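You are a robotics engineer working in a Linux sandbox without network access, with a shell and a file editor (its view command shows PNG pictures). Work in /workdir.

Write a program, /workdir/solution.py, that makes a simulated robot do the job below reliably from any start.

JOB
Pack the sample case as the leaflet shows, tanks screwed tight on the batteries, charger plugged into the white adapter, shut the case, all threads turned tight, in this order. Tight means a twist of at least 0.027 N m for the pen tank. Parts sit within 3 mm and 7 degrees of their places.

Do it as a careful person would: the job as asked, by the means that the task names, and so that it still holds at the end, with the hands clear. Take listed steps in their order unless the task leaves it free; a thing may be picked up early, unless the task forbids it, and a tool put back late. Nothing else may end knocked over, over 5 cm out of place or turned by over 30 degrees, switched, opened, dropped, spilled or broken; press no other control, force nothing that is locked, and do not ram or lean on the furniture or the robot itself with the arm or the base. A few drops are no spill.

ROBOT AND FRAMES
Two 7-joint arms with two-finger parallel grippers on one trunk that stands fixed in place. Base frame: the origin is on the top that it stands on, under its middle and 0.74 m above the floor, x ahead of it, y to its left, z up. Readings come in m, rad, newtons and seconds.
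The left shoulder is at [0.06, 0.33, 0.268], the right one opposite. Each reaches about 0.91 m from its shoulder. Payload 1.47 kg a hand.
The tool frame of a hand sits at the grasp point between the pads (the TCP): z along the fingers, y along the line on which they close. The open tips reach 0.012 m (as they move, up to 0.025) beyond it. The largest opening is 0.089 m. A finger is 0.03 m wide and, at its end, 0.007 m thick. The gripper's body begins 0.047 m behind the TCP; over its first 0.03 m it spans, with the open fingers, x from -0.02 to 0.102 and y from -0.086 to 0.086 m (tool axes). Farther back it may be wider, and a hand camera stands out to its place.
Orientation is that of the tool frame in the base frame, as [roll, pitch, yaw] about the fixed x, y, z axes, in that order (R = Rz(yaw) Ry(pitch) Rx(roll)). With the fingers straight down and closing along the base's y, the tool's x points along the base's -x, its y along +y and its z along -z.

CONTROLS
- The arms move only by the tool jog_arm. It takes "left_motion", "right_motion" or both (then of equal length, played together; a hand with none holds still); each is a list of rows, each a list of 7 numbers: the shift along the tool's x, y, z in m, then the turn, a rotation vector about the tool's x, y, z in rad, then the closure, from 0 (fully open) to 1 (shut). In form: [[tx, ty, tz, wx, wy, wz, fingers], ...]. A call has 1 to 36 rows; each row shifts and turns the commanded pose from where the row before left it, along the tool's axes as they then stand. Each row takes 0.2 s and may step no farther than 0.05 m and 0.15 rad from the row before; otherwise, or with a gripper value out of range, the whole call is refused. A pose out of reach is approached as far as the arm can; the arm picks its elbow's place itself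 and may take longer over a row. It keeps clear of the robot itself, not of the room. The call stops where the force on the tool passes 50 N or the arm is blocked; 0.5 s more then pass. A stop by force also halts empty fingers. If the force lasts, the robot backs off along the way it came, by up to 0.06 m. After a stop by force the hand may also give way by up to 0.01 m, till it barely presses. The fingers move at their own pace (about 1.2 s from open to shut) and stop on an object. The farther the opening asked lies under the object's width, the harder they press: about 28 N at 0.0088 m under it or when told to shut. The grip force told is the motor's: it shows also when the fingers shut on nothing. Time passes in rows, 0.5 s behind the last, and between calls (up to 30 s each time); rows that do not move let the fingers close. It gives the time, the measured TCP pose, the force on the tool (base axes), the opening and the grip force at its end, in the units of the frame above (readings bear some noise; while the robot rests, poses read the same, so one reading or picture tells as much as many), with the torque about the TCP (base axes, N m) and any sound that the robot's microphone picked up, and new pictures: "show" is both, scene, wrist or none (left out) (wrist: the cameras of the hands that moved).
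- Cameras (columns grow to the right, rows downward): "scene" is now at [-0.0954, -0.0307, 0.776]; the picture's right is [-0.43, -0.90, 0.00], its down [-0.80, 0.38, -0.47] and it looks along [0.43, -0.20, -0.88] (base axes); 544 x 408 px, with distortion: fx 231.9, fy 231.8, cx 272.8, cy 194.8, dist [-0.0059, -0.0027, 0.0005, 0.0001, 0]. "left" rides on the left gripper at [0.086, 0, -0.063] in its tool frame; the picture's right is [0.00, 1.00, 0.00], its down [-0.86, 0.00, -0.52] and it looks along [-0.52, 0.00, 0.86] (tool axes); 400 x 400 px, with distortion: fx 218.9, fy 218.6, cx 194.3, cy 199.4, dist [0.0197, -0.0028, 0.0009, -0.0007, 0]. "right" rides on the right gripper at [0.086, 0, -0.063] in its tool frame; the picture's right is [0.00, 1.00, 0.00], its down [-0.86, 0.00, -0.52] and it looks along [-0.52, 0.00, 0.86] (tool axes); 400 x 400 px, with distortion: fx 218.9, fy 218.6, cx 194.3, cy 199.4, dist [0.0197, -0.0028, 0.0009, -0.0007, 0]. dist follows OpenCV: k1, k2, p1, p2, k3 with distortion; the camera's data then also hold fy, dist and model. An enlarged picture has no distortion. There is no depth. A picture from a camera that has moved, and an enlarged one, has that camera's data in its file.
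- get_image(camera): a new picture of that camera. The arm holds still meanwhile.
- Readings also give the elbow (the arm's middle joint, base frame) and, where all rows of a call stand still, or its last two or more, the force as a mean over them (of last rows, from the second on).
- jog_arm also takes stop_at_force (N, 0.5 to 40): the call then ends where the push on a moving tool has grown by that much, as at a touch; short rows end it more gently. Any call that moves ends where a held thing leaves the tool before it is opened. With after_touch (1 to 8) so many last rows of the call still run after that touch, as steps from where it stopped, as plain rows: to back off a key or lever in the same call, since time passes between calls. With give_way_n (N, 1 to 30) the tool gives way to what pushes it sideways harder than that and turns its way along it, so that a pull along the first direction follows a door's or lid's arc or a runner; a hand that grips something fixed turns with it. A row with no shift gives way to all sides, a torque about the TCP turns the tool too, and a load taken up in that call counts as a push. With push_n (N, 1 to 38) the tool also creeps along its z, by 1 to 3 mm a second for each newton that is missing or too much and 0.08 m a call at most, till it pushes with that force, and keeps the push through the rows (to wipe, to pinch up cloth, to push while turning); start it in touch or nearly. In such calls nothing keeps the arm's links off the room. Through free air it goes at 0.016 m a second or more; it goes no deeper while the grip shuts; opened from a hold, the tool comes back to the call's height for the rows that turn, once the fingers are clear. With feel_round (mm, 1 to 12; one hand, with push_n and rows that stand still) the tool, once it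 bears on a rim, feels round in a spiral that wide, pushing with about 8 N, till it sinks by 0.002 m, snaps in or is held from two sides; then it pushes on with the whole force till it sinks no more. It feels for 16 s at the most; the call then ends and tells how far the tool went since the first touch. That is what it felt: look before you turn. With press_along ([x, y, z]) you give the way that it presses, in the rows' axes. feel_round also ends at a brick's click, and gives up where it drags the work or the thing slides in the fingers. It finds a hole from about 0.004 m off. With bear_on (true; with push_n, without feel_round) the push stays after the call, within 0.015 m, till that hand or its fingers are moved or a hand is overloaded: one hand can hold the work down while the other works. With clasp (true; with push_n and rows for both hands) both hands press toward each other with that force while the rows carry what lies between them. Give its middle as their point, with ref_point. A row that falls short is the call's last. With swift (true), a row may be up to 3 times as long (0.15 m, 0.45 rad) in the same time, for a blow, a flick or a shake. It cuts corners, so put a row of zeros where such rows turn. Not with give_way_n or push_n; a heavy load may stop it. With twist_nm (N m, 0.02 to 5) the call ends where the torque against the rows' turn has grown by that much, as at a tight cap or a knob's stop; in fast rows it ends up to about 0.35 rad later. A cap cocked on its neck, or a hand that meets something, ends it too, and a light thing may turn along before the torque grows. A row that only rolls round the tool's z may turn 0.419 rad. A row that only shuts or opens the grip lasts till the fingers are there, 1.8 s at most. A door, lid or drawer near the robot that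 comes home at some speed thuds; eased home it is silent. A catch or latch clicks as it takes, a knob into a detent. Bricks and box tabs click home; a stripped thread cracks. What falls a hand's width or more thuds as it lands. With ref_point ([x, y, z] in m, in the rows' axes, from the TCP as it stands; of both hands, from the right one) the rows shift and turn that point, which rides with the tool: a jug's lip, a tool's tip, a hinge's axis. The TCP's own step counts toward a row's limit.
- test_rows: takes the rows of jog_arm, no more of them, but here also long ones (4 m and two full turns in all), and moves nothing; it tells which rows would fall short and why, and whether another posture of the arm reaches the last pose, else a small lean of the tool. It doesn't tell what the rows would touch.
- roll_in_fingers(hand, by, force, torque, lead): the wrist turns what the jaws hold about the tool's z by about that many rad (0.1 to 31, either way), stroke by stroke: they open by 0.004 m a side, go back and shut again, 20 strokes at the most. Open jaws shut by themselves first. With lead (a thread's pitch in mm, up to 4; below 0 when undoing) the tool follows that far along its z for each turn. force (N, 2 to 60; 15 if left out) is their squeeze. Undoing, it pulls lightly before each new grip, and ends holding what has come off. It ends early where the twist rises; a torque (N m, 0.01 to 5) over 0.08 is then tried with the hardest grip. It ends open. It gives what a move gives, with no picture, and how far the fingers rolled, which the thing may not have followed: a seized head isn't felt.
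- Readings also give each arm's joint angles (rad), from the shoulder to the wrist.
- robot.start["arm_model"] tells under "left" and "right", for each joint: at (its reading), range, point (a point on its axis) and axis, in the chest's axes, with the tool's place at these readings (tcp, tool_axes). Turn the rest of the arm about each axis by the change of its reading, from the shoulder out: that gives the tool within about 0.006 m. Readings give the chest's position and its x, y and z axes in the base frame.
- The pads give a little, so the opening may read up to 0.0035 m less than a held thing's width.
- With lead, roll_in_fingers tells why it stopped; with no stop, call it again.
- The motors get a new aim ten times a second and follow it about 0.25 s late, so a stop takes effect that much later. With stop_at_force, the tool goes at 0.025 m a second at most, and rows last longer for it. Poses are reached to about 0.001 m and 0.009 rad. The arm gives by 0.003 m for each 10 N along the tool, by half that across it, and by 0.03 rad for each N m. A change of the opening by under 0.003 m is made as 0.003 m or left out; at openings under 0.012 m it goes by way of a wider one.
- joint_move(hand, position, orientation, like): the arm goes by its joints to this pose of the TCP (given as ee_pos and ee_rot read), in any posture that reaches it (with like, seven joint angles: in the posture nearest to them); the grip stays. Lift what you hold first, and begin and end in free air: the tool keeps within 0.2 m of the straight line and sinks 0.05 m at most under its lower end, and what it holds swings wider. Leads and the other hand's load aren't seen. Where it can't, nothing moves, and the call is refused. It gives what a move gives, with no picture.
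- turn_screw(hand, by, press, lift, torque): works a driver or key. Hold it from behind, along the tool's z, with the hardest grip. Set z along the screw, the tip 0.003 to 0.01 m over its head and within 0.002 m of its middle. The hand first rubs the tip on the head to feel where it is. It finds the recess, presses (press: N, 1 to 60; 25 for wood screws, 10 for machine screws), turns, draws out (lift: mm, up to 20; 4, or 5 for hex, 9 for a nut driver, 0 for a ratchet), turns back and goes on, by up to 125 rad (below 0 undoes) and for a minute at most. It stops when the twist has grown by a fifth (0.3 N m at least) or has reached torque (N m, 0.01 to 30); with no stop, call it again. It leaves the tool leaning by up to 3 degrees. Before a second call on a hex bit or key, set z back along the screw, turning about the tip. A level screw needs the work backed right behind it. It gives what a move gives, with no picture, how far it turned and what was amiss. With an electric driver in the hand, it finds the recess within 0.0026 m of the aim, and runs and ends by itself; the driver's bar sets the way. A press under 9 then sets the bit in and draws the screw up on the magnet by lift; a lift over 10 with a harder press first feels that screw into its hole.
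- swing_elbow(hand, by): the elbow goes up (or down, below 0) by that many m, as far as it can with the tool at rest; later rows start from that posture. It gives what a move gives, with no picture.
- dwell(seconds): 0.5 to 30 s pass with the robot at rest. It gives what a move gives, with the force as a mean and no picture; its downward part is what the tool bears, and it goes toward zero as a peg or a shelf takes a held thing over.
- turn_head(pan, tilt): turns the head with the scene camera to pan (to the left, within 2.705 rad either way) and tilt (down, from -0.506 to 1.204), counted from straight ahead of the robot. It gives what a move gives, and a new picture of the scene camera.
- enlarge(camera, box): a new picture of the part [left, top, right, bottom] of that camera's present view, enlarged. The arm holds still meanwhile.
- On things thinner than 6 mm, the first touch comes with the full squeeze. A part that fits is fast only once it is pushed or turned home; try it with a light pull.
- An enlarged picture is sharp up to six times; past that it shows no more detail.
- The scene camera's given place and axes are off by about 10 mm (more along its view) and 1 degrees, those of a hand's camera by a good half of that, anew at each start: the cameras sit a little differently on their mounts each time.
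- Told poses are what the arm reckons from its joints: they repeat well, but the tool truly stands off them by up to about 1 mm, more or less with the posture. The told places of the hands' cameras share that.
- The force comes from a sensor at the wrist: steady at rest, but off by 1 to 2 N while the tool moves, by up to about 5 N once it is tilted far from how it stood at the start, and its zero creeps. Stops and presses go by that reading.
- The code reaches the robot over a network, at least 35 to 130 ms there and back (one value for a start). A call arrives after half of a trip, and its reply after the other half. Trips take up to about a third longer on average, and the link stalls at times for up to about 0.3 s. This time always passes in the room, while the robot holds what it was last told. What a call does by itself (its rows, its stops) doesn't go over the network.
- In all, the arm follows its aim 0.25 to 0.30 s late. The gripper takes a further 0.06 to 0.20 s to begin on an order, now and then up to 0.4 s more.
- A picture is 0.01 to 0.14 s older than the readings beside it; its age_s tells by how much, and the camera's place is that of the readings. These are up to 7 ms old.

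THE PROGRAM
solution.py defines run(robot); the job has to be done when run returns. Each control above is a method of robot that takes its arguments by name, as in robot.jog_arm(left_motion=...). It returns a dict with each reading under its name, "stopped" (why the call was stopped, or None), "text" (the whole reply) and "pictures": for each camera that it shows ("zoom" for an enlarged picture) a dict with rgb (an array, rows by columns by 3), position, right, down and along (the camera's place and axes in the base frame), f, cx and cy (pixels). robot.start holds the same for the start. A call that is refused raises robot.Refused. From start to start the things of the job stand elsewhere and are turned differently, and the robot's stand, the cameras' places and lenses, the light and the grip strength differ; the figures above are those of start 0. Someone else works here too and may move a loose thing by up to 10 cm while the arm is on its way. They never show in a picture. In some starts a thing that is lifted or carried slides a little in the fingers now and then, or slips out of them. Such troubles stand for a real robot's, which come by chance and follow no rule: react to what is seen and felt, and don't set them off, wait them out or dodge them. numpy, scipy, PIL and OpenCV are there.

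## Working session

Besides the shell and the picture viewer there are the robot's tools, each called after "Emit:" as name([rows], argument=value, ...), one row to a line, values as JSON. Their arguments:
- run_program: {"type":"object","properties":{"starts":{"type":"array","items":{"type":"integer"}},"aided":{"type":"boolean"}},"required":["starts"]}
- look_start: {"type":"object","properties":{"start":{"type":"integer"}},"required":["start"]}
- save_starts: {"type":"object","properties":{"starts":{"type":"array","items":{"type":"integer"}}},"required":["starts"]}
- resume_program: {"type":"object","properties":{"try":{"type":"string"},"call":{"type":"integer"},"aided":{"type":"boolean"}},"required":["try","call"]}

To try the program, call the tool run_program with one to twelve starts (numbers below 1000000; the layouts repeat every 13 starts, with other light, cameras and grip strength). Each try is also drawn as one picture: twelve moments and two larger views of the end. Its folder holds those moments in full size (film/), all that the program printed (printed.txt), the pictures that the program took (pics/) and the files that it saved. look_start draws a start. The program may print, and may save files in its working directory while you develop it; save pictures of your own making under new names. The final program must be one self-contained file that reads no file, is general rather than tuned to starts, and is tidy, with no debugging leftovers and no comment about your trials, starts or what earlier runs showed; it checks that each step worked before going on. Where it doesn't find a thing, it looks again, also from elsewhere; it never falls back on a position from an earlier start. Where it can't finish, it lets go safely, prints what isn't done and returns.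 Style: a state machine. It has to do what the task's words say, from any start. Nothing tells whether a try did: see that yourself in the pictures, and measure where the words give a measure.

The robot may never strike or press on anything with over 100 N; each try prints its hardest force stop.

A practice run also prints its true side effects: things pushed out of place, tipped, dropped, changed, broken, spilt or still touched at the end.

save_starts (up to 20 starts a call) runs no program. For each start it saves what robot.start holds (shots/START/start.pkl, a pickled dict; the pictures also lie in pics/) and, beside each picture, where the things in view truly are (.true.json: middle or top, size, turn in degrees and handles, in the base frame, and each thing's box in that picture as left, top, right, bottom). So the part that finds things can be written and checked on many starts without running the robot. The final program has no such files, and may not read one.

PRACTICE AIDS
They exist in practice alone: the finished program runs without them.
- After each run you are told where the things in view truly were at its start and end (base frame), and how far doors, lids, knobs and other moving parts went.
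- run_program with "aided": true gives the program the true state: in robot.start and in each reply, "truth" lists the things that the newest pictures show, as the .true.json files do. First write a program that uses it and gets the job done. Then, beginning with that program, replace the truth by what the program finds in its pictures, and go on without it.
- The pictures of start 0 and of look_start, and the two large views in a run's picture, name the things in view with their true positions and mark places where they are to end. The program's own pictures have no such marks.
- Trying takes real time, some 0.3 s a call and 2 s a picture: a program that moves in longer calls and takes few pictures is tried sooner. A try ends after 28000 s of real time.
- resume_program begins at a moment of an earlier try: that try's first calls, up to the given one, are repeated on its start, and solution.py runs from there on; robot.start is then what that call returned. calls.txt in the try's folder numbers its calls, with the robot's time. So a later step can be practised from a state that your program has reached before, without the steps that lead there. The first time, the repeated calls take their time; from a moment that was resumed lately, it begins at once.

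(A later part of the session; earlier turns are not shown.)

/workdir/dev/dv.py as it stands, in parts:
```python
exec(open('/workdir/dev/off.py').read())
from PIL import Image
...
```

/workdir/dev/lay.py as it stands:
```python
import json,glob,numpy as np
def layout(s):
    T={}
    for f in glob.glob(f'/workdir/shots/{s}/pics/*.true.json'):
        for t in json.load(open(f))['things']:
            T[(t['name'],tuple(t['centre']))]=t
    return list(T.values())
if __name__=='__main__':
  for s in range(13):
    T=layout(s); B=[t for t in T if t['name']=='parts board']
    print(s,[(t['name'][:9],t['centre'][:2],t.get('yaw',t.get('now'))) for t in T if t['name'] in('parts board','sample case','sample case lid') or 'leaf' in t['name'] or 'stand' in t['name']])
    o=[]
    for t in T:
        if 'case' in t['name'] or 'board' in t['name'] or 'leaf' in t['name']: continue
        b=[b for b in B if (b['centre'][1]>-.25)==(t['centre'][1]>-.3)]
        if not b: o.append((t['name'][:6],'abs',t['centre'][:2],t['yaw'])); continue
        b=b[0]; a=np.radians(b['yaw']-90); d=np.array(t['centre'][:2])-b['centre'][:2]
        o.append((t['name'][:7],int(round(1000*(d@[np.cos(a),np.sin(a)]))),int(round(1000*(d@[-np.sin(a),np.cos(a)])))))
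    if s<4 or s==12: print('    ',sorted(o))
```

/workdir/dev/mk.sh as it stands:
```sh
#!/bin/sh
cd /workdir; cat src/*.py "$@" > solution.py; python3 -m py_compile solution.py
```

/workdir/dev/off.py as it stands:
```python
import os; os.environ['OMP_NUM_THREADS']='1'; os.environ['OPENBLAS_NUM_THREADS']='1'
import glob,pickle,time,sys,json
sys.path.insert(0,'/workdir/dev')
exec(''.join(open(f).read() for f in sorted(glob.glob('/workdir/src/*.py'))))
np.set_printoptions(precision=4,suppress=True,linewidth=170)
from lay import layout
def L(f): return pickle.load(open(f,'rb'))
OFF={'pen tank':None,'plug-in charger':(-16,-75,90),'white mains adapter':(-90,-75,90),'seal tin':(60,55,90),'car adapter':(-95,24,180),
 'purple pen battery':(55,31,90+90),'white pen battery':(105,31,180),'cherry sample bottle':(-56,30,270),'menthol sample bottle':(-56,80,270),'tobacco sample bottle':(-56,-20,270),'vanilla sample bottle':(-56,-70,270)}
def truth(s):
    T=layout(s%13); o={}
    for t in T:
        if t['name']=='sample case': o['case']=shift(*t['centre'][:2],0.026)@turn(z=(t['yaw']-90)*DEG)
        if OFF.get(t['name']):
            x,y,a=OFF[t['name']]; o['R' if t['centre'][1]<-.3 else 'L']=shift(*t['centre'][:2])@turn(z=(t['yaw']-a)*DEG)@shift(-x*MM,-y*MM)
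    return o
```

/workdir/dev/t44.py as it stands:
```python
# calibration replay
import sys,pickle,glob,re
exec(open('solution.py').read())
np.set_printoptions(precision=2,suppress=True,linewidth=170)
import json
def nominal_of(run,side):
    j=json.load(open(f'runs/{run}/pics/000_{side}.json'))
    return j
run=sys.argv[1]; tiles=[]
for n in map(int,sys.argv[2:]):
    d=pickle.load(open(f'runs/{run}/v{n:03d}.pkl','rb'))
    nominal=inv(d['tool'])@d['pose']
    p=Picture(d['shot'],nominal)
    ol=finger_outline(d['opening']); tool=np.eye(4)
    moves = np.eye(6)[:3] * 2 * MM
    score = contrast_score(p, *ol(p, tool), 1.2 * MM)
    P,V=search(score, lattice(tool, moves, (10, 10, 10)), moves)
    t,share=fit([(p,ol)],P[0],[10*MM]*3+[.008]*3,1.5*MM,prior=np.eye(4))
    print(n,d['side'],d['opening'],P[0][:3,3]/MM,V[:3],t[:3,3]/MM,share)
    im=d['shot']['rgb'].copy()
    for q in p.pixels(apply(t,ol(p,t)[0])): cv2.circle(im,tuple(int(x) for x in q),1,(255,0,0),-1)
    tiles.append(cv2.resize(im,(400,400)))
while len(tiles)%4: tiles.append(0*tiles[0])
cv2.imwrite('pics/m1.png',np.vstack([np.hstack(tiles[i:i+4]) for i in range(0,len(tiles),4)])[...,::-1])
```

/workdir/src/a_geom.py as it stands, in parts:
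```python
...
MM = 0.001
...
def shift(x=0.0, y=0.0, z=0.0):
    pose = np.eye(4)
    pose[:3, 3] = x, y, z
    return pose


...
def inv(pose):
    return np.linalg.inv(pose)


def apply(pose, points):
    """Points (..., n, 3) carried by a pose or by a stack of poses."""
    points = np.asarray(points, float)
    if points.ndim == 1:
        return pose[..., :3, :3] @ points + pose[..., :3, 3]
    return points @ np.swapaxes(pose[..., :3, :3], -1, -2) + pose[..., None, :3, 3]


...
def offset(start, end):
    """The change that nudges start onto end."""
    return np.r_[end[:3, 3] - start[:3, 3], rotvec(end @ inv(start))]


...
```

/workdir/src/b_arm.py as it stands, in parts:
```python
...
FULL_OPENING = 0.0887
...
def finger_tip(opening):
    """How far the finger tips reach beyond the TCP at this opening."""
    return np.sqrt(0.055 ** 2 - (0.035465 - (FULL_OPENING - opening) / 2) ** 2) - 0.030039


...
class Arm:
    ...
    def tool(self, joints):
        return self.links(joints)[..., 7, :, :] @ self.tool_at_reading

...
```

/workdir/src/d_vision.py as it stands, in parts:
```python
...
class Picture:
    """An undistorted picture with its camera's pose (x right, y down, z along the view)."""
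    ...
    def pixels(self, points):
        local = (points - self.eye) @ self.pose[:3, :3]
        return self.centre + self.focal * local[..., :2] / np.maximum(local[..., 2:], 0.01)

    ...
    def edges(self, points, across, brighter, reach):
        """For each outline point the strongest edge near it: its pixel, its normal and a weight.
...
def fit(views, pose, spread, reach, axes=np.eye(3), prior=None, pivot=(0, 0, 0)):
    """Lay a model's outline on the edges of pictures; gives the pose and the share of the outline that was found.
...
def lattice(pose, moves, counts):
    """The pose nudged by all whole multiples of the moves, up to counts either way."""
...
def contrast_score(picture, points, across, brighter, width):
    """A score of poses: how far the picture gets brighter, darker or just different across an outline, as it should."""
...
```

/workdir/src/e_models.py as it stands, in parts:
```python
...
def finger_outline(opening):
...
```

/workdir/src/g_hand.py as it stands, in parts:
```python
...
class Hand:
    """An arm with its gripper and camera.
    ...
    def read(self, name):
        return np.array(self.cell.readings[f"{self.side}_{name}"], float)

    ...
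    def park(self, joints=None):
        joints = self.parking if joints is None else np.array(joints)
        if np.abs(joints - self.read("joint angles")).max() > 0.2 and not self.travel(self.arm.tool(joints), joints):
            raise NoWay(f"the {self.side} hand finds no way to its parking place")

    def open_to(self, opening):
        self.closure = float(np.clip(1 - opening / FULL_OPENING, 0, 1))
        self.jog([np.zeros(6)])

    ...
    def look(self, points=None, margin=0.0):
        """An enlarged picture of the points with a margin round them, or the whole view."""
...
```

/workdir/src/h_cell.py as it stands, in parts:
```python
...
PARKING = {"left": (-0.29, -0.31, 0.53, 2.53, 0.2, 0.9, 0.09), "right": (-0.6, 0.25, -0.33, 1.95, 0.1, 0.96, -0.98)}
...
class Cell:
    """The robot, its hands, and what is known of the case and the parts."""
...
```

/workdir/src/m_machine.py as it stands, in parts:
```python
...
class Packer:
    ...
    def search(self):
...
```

View /workdir/pics/m1.png

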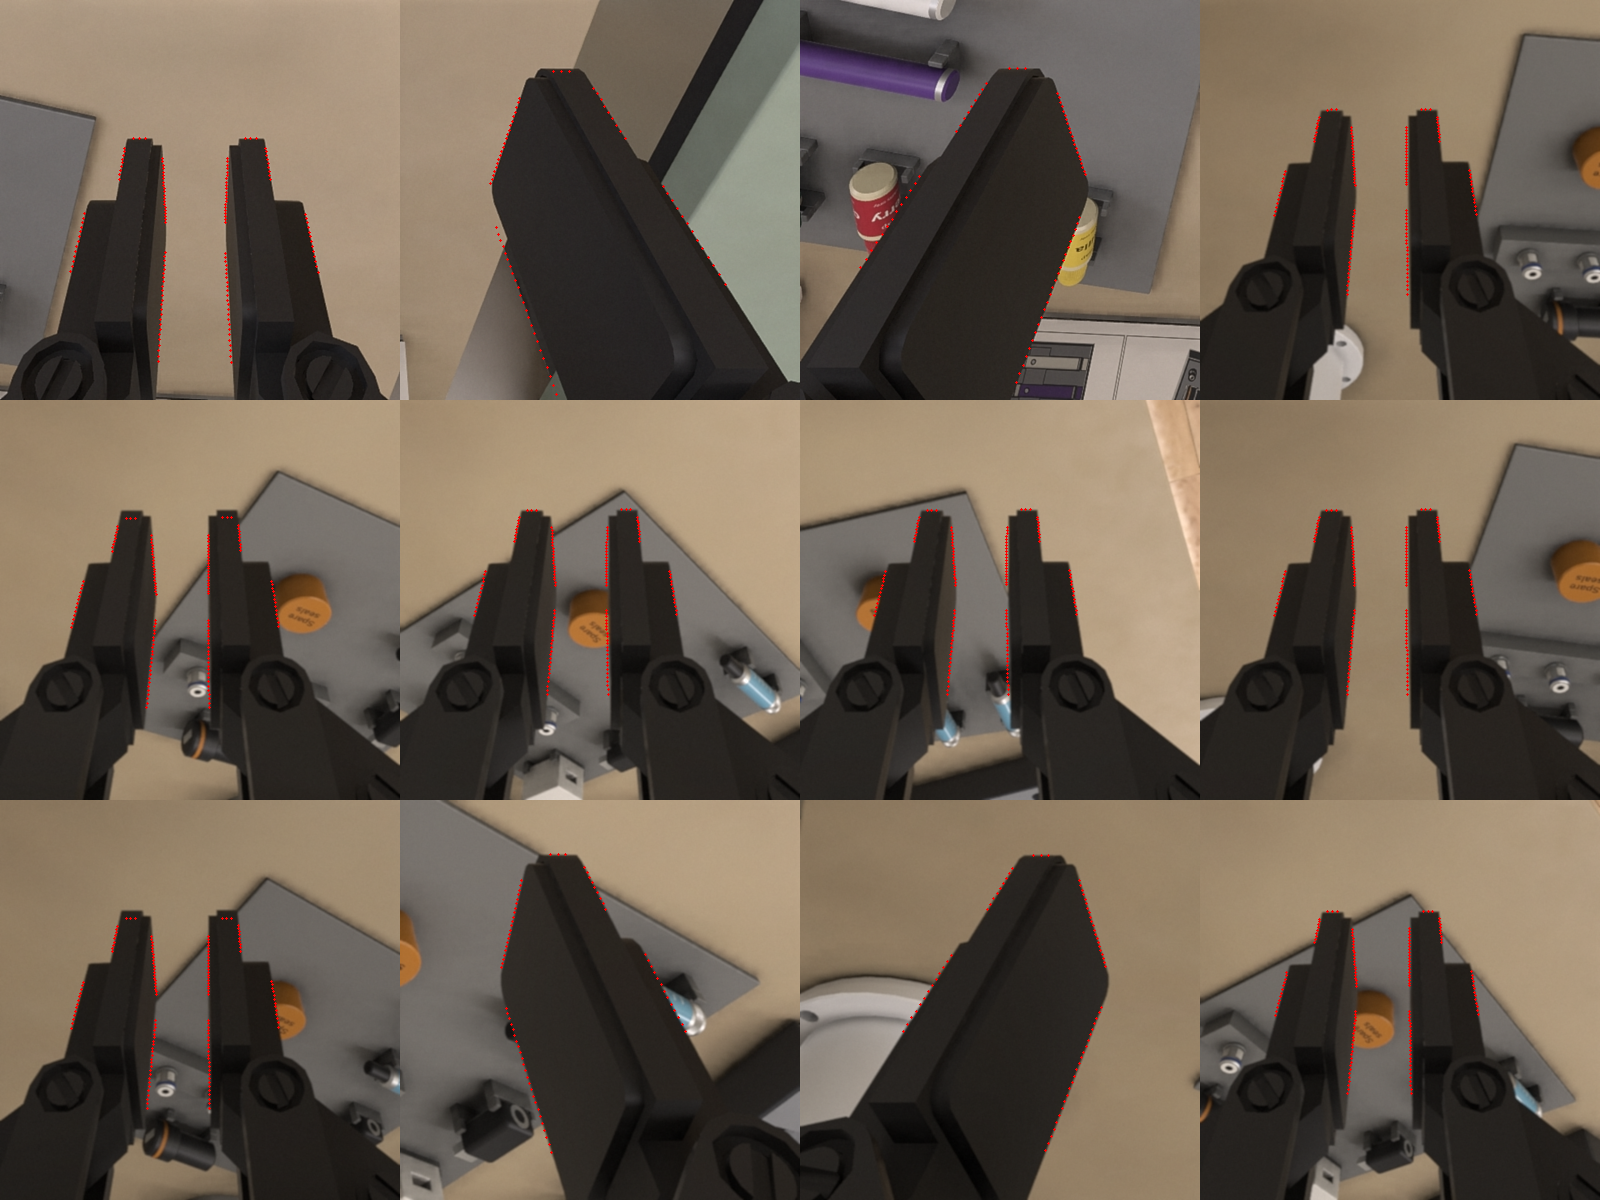

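```bash
cd /workdir; cat > dev/t45.py <<'E'
# calibration: effect of opening error
exec(open('dev/off.py').read())
np.set_printoptions(precision=2,suppress=True,linewidth=170)
def cal(ds,deltas):
    views=[];tool=np.eye(4)
    for k,(d,dl) in enumerate(zip(ds,deltas)):
        nominal=inv(d['tool'])@d['pose']
        p=Picture(d['shot'],nominal); views.append((p,finger_outline(d['opening']+dl)))
    return views
def resid(views,tool):
    out=[]
    for p,ol in views:
        pts,ac,br=ol(p,tool); px,n,w=p.edges(apply(tool,pts),ac@tool[:3,:3].T,br,3)
        m=((p.pixels(apply(tool,pts))-px)*n).sum(1); out.append(np.median(np.abs(m[w>0])))
    return np.array(out)
for run in sys.argv[1:]:
  for base in (1,4):
    ds=[L(f'{run}/v{n:03d}.pkl') for n in range(base,base+3)]
    if not ds[1]['opening']>.05: ds=ds[:1]
    v=cal(ds[:1],[0]); moves = np.eye(6)[:3] * 2 * MM; tool=np.eye(4)
    score = contrast_score(v[0][0], *v[0][1](v[0][0], tool), 1.2 * MM)
    t0=search(score, lattice(tool, moves, (10, 10, 10)), moves)[0][0]
    R=[]
    for dl in np.arange(-.8,1.01,.1):
        v=cal(ds[:1],[dl*MM]); t,sh=fit(v,t0,[10*MM]*3+[.008]*3,1.5*MM,prior=np.eye(4)); R.append((resid(v,t)[0],dl,sh,t))
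    b=min(R,key=lambda r:r[0]); z=R[8]
    print(run[-11:],ds[0]['side'][0],'read %.2f'%(ds[0]['opening']/MM),'best %+.1f -> %.2f'%(b[1],ds[0]['opening']/MM+b[1]),'res %.2f/%.2f share %.2f/%.2f'%(b[0],z[0],b[2],z[2]),'shift',(b[3]-z[3])[:3,3]/MM,'open',ds[1]['opening']/MM if len(ds)>1 else '')
E
python3 dev/t45.py runs/038_* runs/037_* runs/034_* 2>&1 | cut -c1-150
```

```text
038_start65 r read 13.60 best -0.0 -> 13.60 res 0.06/0.06 share 0.96/0.96 shift [0. 0. 0.] open 88.7
038_start65 l read 13.60 best +0.3 -> 13.90 res 0.07/0.28 share 1.00/1.00 shift [-0.71 -0.03  1.05] open 88.7
038_start66 r read 13.70 best -0.2 -> 13.50 res 0.05/0.16 share 1.00/1.00 shift [ 0.48 -0.01 -0.63] open 88.7
038_start66 l read 13.70 best -0.0 -> 13.70 res 0.06/0.06 share 1.00/1.00 shift [0. 0. 0.] open 88.7
038_start67 r read 13.70 best -0.1 -> 13.60 res 0.04/0.08 share 1.00/1.00 shift [ 0.25  0.01 -0.33] open 88.8
038_start67 l read 14.10 best -0.1 -> 14.00 res 0.07/0.07 share 0.99/0.99 shift [ 0.27 -0.01 -0.37] open 88.4
038_start68 r read 13.40 best +0.1 -> 13.50 res 0.05/0.09 share 1.00/1.00 shift [-0.25 -0.    0.33] open 89.0
038_start68 l read 13.40 best +0.3 -> 13.70 res 0.05/0.27 share 1.00/0.99 shift [-0.64  0.    0.95] open 89.0
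038_start69 r read 13.40 best +0.3 -> 13.70 res 0.03/0.30 share 1.00/1.00 shift [-0.68  0.01  0.88] open 88.3
038_start69 l read 13.40 best +0.7 -> 14.10 res 0.07/0.29 share 0.99/0.67 shift [-1.56 -0.05  1.98] open 
038_start70 r read 13.60 best -0.1 -> 13.50 res 0.07/0.08 share 1.00/1.00 shift [ 0.28 -0.   -0.33] open 88.8
038_start70 l read 14.00 best -0.2 -> 13.80 res 0.08/0.89 share 0.71/0.47 shift [ 2.14  0.73 -2.78] open 
037_start58 r read 14.10 best -0.3 -> 13.80 res 0.04/0.30 share 1.00/1.00 shift [ 0.68 -0.02 -0.94] open 88.8
037_start58 l read 14.10 best -0.0 -> 14.10 res 0.08/0.08 share 0.99/0.99 shift [0. 0. 0.] open 88.8
037_start59 r read 13.90 best -0.0 -> 13.90 res 0.07/0.07 share 1.00/1.00 shift [0. 0. 0.] open 88.3
037_start59 l read 13.90 best -0.1 -> 13.80 res 0.06/0.06 share 1.00/1.00 shift [ 0.28 -0.01 -0.37] open 88.7
037_start61 r read 13.70 best +0.2 -> 13.90 res 0.11/0.19 share 0.72/0.86 shift [-0.33  0.01  0.41] open 88.8
037_start61 l read 14.00 best -0.2 -> 13.80 res 0.07/0.18 share 1.00/1.00 shift [ 0.46  0.02 -0.71] open 88.8
037_start62 r read 14.10 best -0.3 -> 13.80 res 0.04/0.28 share 0.99/0.99 shift [ 0.74  0.06 -1.04] open 88.8
037_start62 l read 14.10 best -0.3 -> 13.80 res 0.06/0.21 share 1.00/0.88 shift [ 0.6  -0.01 -0.81] open 88.8
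037_start63 r read 14.40 best -0.2 -> 14.20 res 0.06/0.15 share 1.00/1.00 shift [ 0.47 -0.03 -0.65] open 88.8
037_start63 l read 14.00 best -0.1 -> 13.90 res 0.05/0.08 share 1.00/1.00 shift [ 0.26 -0.01 -0.39] open 88.8
037_start64 r read 13.70 best +0.1 -> 13.80 res 0.06/0.14 share 1.00/1.00 shift [-0.23  0.    0.34] open 88.8
037_start64 l read 13.70 best -0.3 -> 13.40 res 0.06/0.23 share 1.00/0.99 shift [ 0.74 -0.04 -0.92] open 88.8
034_start41 r read 13.90 best -0.1 -> 13.80 res 0.06/0.08 share 1.00/1.00 shift [ 0.25  0.   -0.3 ] open 88.7
034_start41 l read 14.50 best -0.3 -> 14.20 res 0.06/0.27 share 1.00/0.99 shift [ 0.68 -0.02 -1.05] open 88.7
034_start42 r read 13.70 best -0.1 -> 13.60 res 0.06/0.11 share 1.00/1.00 shift [ 0.25  0.01 -0.35] open 88.9
034_start42 l read 13.70 best -0.1 -> 13.60 res 0.06/0.09 share 1.00/1.00 shift [ 0.29 -0.   -0.42] open 88.6
034_start46 r read 13.60 best +0.2 -> 13.80 res 0.07/0.14 share 1.00/1.00 shift [-0.56  0.02  0.72] open 88.7
034_start46 l read 13.90 best +0.1 -> 14.00 res 0.06/0.06 share 1.00/1.00 shift [-0.25  0.01  0.38] open 88.7
034_start47 r read 14.10 best +0.1 -> 14.20 res 0.06/0.08 share 1.00/1.00 shift [-0.23 -0.    0.34] open 88.5
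034_start47 l read 14.10 best -0.1 -> 14.00 res 0.04/0.08 share 1.00/1.00 shift [ 0.27  0.01 -0.33] open 88.5
034_start48 r read 13.70 best -0.1 -> 13.60 res 0.05/0.08 share 0.99/0.99 shift [ 0.29 -0.01 -0.39] open 88.9
034_start48 l read 13.70 best -0.0 -> 13.70 res 0.05/0.05 share 0.99/0.99 shift [0. 0. 0.] open 88.9
034_start49 r read 13.90 best -0.0 -> 13.90 res 0.06/0.06 share 0.96/0.96 shift [0. 0. 0.] open 88.8
034_start49 l read 14.50 best -0.3 -> 14.20 res 0.06/0.24 share 0.99/0.99 shift [ 0.72 -0.06 -0.99] open 88.8
034_start51 r read 13.70 best -0.2 -> 13.50 res 0.04/0.17 share 1.00/1.00 shift [ 0.52  0.02 -0.69] open 88.4
034_start51 l read 14.10 best -0.2 -> 13.90 res 0.04/0.15 share 1.00/1.00 shift [ 0.44 -0.03 -0.76] open 88.8
034_start60 r read 14.10 best -0.4 -> 13.70 res 0.06/0.28 share 1.00/0.96 shift [ 0.91  0.03 -1.25] open 88.8
034_start60 l read 13.70 best -0.0 -> 13.70 res 0.06/0.06 share 1.00/1.00 shift [0. 0. 0.] open 88.8
```

```bash
cd /workdir; grep -n "FULL_OPENING =" -A12 src/*.py | head -40; cat > dev/t46.py <<'E'
exec(open('dev/t45.py').read().split('for run in')[0])
for run in sys.argv[1:]:
  fs=[L(f) for f in sorted(glob.glob(f'{run}/v0[01]*.pkl'))]
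  fs=[d for d in fs if d['by']=='calibrate']
  for i in range(len(fs)-2):
    ds=fs[i:i+3]
    if not (ds[0]['opening']<.05 and ds[1]['opening']>.05): continue
    v=cal(ds[:1],[0]); moves = np.eye(6)[:3] * 2 * MM; tool=np.eye(4)
    score = contrast_score(v[0][0], *v[0][1](v[0][0], tool), 1.2 * MM)
    t0=search(score, lattice(tool, moves, (10, 10, 10)), moves)[0][0]
    S=[10*MM]*3+[.008]*3
    t1,_=fit(v,t0,S,1.5*MM,prior=np.eye(4)); ta,sa=fit(cal(ds,[0,0,0]),t1,S,1.5*MM,prior=np.eye(4))
    R=[]
    for dl in np.arange(-.8,1.01,.1):
        v=cal(ds,[dl*MM]+[.0887-ds[1]['opening']]*2); t,sh=fit(v,ta,S,1.5*MM,prior=np.eye(4)); R.append((resid(v,t)[0],dl,sh,t,resid(v,t)))
    b=min(R,key=lambda r:r[0])
    o=offset(ta@shift(0,0,.02),b[3]@shift(0,0,.02))
    print(run[-11:],ds[0]['side'][0],'best %+.1f'%b[1],'open %.1f'%(ds[1]['opening']/MM),'share %.2f/%.2f'%(b[2],sa),b[4],resid(cal(ds,[0,0,0]),ta),'shift',o[:3]/MM,o[3:]*1e3)
E
python3 dev/t46.py runs/038_* runs/037_* runs/034_* 2>&1 | cut -c1-170
```

```text
src/b_arm.py:3:FULL_OPENING = 0.0887
src/b_arm.py-4-# Balls round the right arm's links with all joints at zero, from its base: link, x, y, z, radius (mm).
src/b_arm.py-5-LINK_BALLS = np.array([
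src/b_arm.py-6-    (0, 0, 0, 30, 64), (0, 0, 0, 90, 50), (0, 0, 0, 140, 50), (1, 0, 0, 200, 50), (1, 0, -10, 268, 56),
src/b_arm.py-7-    (1, 0, 40, 268, 54), (2, 0, 110, 268, 28), (2, 0, 95, 315, 48), (2, 0, 85, 370, 50), (2, 0, 40, 390, 55),
src/b_arm.py-8-    (2, 0, 0, 400, 55), (3, 0, 0, 470, 48), (3, 30, 0, 530, 50), (3, 52, 0, 561, 50), (3, 52, -40, 561, 50),
src/b_arm.py-9-    (3, 40, 0, 590, 45), (4, 52, -85, 561, 48), (4, 30, -85, 620, 40), (4, -10, -50, 680, 50),
src/b_arm.py-10-    (4, -25, 0, 710, 48), (5, -25, 0, 770, 45), (5, -25, 20, 830, 40), (5, -25, 50, 903, 45),
src/b_arm.py-11-    (6, -25, -20, 903, 45), (6, -65, -10, 900, 45), (6, -101, 0, 890, 42), (6, -101, 0, 940, 42),
src/b_arm.py-12-    (7, -101, 0, 990, 40), (7, -101, 0, 1035, 43)])
src/b_arm.py-13-# Balls round the gripper's body, the box on its back and its camera, in the tool frame: x, y, z, radius (mm).
src/b_arm.py-14-BODY_BALLS = np.array([
src/b_arm.py-15-    (0, 28, -70, 28), (0, -28, -70, 28), (0, 0, -70, 28), (0, 18, -100, 36), (0, -18, -100, 36),
numpy/_core/fromnumeric.py:3860: RuntimeWarning: Mean of empty slice.
  return _methods._mean(a, axis=axis, dtype=dtype,
numpy/_core/_methods.py:144: RuntimeWarning: invalid value encountered in s
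  ret = ret.dtype.type(ret / rcount)
038_start65 r best +0.1 open 88.7 share 0.63/0.62 [0.11 1.34 0.16] [0.09 0.89 0.08] shift [-0.29  0.01  0.29] [ 0.11 -8.08  1.24]
038_start65 l best -0.1 open 88.7 share 0.53/0.51 [0.28 0.26 1.  ] [0.3  0.16 0.87] shift [ 0.13  0.01 -0.27] [-0.    3.02  1.21]
038_start66 r best -0.2 open 88.7 share 0.54/0.54 [0.06 1.64 1.87] [0.18 1.77 1.16] shift [ 0.53 -0.02 -0.71] [ 0.65 -0.62  0.48]
038_start66 l best -0.8 open 88.7 share 0.41/0.68 [0.12 0.53 1.33] [0.1  0.64 0.99] shift [-0.11 -0.4  -0.58] [-2.5   1.22 -1.71]
038_start67 r best -0.1 open 88.8 share 0.55/0.55 [0.11 1.39 1.98] [0.11 0.98 1.7 ] shift [ 0.23  0.   -0.32] [ 0.3  -1.67 -0.05]
038_start67 l best +0.1 open 88.4 share 0.51/0.53 [0.13 0.87 1.7 ] [0.13 0.91 1.95] shift [-0.46  0.01  0.5 ] [-1.   -6.55 -1.47]
038_start68 r best +0.1 open 89.0 share 0.54/0.53 [0.05 1.36 1.84] [0.12 2.3  1.98] shift [-0.25  0.    0.37] [-0.21  3.69 -0.36]
038_start68 l best +0.1 open 89.0 share 0.57/0.56 [0.26 1.41 0.3 ] [0.28 1.34 0.12] shift [-0.11  0.    0.13] [  0.45 -10.01   2.38]
038_start69 r best +0.3 open 88.3 share 0.60/0.54 [0.06 0.25 2.37] [0.24 0.18 1.16] shift [-0.74  0.03  0.9 ] [ 0.1   2.94 -3.57]
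038_start69 l best +0.1 open 89.0 share 0.44/0.51 [0.29 0.11 0.22] [0.36 0.08 0.22] shift [0.2  0.02 0.45] [5.65 0.91 5.87]
038_start69 l best +1.0 open 89.0 share 0.42/0.56 [0.38 0.12 0.1 ] [0.2  2.39 0.1 ] shift [ 1.13  0.71 -1.64] [-2.23  8.05  4.55]
038_start70 r best -0.0 open 88.8 share 0.54/0.54 [0.07 1.49 1.8 ] [0.08 1.5  1.2 ] shift [-0.   -0.   -0.04] [ 0.34 -1.88  0.2 ]
038_start70 l best -0.1 open 88.8 share 0.40/0.39 [0.08 2.1  1.45] [0.09 1.06 1.64] shift [ 0.18 -0.   -0.2 ] [0.64 0.36 1.68]
037_start58 r best -0.4 open 88.8 share 0.47/0.50 [0.36 0.1  2.54] [0.39 0.09 1.93] shift [ 0.64  0.02 -0.22] [ 4.64  5.78 -4.2 ]
037_start58 l best +0.1 open 88.8 share 0.55/0.55 [0.12 0.28 1.75] [0.23 0.51 1.23] shift [-0.24 -0.01  0.29] [ 3.53 -4.23 -0.51]
037_start59 r best -0.0 open 88.3 share 0.59/0.60 [0.07 2.29 1.62] [0.06 1.17 1.84] shift [-0.01 -0.   -0.  ] [ 0.   -1.28  0.02]
037_start59 l best -0.2 open 88.7 share 0.66/0.62 [0.19 0.05 0.16] [0.31 0.1  1.66] shift [ 0.24 -0.03  0.05] [-3.   -2.99  3.68]
037_start61 r best -0.2 open 88.8 share 0.54/0.59 [0.19 1.23 1.01] [0.3  0.98 0.55] shift [ 0.27 -0.02 -0.4 ] [2.53 6.02 2.53]
037_start61 l best -0.2 open 88.8 share 0.54/0.54 [0.06 1.57 1.42] [0.2  1.71 2.14] shift [ 0.56  0.02 -0.85] [-0.61  5.94  0.64]
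037_start62 r best -0.3 open 88.8 share 0.51/0.51 [0.04 1.41 1.82] [0.28 2.6  1.3 ] shift [ 0.84  0.08 -1.05] [-0.72  5.04 -0.23]
037_start62 l best -0.0 open 88.8 share 0.52/0.50 [0.21 0.34 0.89] [0.44 0.34 1.48] shift [-0.63 -0.    0.71] [ 6.41  1.4  -5.83]
037_start63 r best +0.2 open 88.8 share 0.49/0.48 [0.18 1.49 1.05] [0.19 1.54 0.38] shift [ 0.07 -0.04  0.04] [ 1.32 -6.47 -6.55]
037_start63 l best -0.0 open 88.8 share 0.63/0.63 [0.14 0.6  1.51] [0.15 0.61 1.32] shift [-0.04 -0.    0.08] [ 0.61 -2.86 -0.15]
037_start64 r best -0.2 open 88.8 share 0.47/0.59 [0.36 0.08 1.87] [0.41 0.06 2.08] shift [ 0.16 -0.1  -0.4 ] [4.   3.33 1.28]
037_start64 l best +0.1 open 88.8 share 0.61/0.67 [0.15 1.3  1.34] [0.21 1.14 0.5 ] shift [-0.21 -0.   -0.03] [ 3.14 -5.04 -2.38]
034_start41 r best -0.0 open 88.7 share 0.65/0.64 [0.12 2.75 0.95] [0.12 2.71 0.99] shift [-0.01 -0.    0.01] [ 0.09 -0.08  0.04]
034_start41 l best -0.4 open 88.7 share 0.53/0.50 [0.09 1.81 0.9 ] [0.22 0.67 0.03] shift [ 1.17  0.05 -1.93] [ 1.83  6.4  -0.83]
034_start42 r best -0.1 open 88.9 share 0.53/0.51 [0.35 0.06 0.54] [0.49 0.6  0.14] shift [-0.65  0.06  0.13] [16.59  1.88  3.76]
034_start42 l best -0.2 open 88.6 share 0.57/0.55 [0.1  0.9  1.62] [0.15 1.14 1.5 ] shift [ 0.86 -0.01 -0.97] [-2.46 16.6  -0.  ]
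034_start46 r best +0.2 open 88.7 share 0.57/0.56 [0.1  1.14 0.55] [0.16 1.71 1.13] shift [-0.59  0.03  0.64] [-3.03 -7.37  1.44]
034_start46 l best +0.2 open 88.7 share 0.50/0.61 [0.29 0.32 0.07] [0.36 0.31 0.28] shift [ 0.2  -0.05  0.16] [-8.26  9.71 -6.35]
034_start47 r best +0.1 open 88.5 share 0.58/0.58 [0.06 1.33 1.59] [0.1  1.45 1.54] shift [-0.18 -0.01  0.23] [ 0.38  1.   -0.07]
034_start47 l best +0.9 open 88.5 share 0.44/0.37 [0.11 1.5  0.08] [0.56 1.14 0.12] shift [-0.67 -0.5   0.05] [ 1.85  2.59 -7.02]
034_start48 r best +0.4 open 88.9 share 0.54/0.55 [0.25 0.1  0.13] [0.35 0.18 0.11] shift [-0.19 -0.11  0.27] [ -0.51 -11.48  -4.3 ]
034_start48 l best -0.0 open 88.9 share 0.52/0.51 [0.07 1.68 2.08] [0.05 2.22 2.16] shift [-0.04  0.    0.05] [ 0.14 -1.16 -0.19]
034_start49 r best -0.4 open 88.8 share 0.63/0.48 [0.31 0.37 0.11] [0.68 0.29 0.1 ] shift [ 0.16  0.18 -0.53] [-3.09  2.88  2.98]
034_start49 l best -0.2 open 88.8 share 0.58/0.60 [0.07 2.15 0.58] [0.16 1.72 0.19] shift [ 0.56 -0.07 -1.05] [ 4.03 10.43 -1.05]
034_start51 r best -0.1 open 88.4 share 0.53/0.54 [0.1  1.54 2.15] [0.15 1.6  1.28] shift [ 0.32  0.   -0.32] [0.16 8.36 0.34]
034_start51 l best -0.3 open 88.8 share 0.55/0.49 [0.13 0.93 0.31] [0.18 1.42 0.48] shift [ 0.82 -0.04 -1.44] [ 4.26  3.75 -3.5 ]
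034_start60 r best +0.9 open 88.8 share 0.73/0.61 [0.26 0.05 0.24] [0.36 0.49 0.39] shift [ 0.92  0.56 -0.84] [5.94 8.36 7.34]
034_start60 l best +0.6 open 88.8 share 0.72/0.61 [0.98 0.11 0.11] [1.59 0.22 0.13] shift [ 0.07  0.04 -0.12] [ 1.5  -0.9   2.27]
```

```bash
cd /workdir; python3 dev/t44.py 038_start70 4 5 6 7
```

```text
4 left 0.014 [-2. -8.  2.] [1. 1. 1.] [ 0.06 -8.01  1.03] 0.4714285714285714
5 left 0.014 [ 0. -8.  2.] [1. 1. 1.] [ 0.67 -7.73  0.6 ] 0.6
6 left 0.014 [ 1. -8.  1.] [1. 1. 1.] [ 0.68 -7.72  0.57] 0.5785714285714286
7 left 0.014 [ 1.5 -7.  -2.5] [0.99 0.99 0.99] [ 1.84 -7.3  -1.26] 0.7142857142857143
```

View /workdir/pics/m1.png

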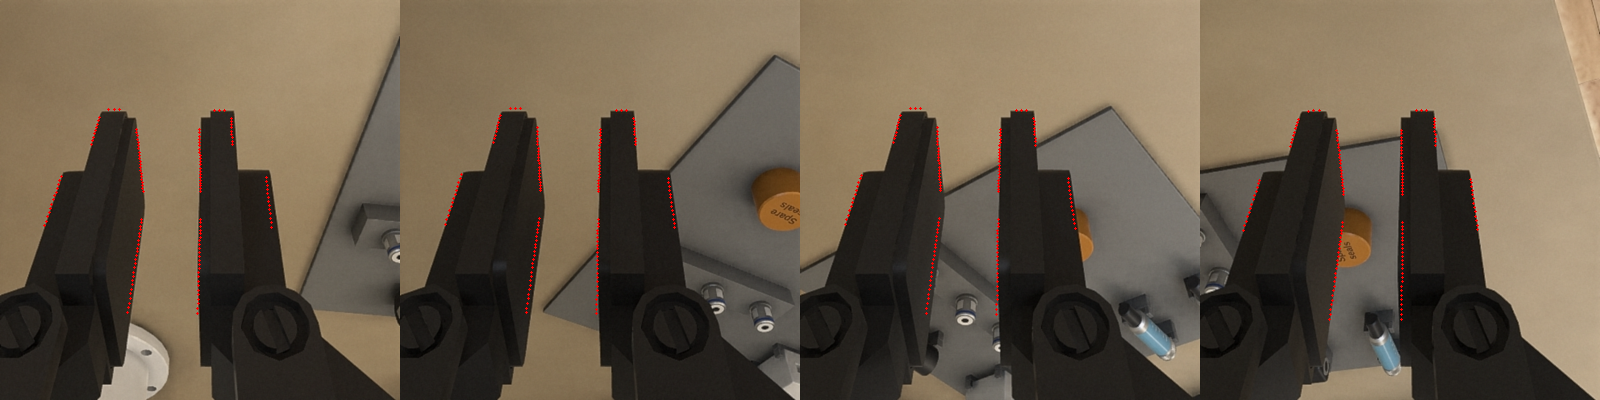

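```bash
cd /workdir; grep -n "def finger_tip" -A8 src/*.py
cat > dev/e9.py <<'E'
import pickle
def run(robot):
    cell=Cell(robot); out=[]
    for hand in cell.hands.values():
        hand.park(np.array(PARKING[hand.side]))
    for hand in cell.hands.values():
        for opening, sides, margin in ((0.014, [(1, -1)], 0.02), (0.024, [(1, -1)], 0.018),(0.031, [(1, -1)], 0.016), (FULL_OPENING, [(1,), (-1,)], 0.018)):
            hand.open_to(opening)
            for signs in sides:
                corners = [(x, sign * (hand.opening / 2 + y), finger_tip(hand.opening) - z) for sign in signs for x in (-0.016, 0.016) for y in (0, 0.012) for z in (0, 0.025)]
                dev=Hand.develop; Hand.develop=lambda s,shot:shot
                shot=hand.look(apply(hand.tool, corners), margin); Hand.develop=dev
                out.append(dict(side=hand.side,asked=opening,opening=hand.opening,shot=shot,nominal=hand.mount))
    pickle.dump(out,open('cal.pkl','wb'))
E
dev/mk.sh dev/e9.py
```

```text
src/b_arm.py:32:def finger_tip(opening):
src/b_arm.py-33-    """How far the finger tips reach beyond the TCP at this opening."""
src/b_arm.py-34-    return np.sqrt(0.055 ** 2 - (0.035465 - (FULL_OPENING - opening) / 2) ** 2) - 0.030039
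src/b_arm.py-35-
src/b_arm.py-36-
src/b_arm.py-37-def finger_balls(opening):
src/b_arm.py-38-    """Balls round the knuckles (first four) and the fingers, in the tool frame."""
src/b_arm.py-39-    half, tip = opening / 2, finger_tip(opening)
src/b_arm.py-40-    side = [(0, 0.033 + 0.7 * half, -0.042, 0.021), (0, 0.016 + half, -0.02, 0.017)]
```

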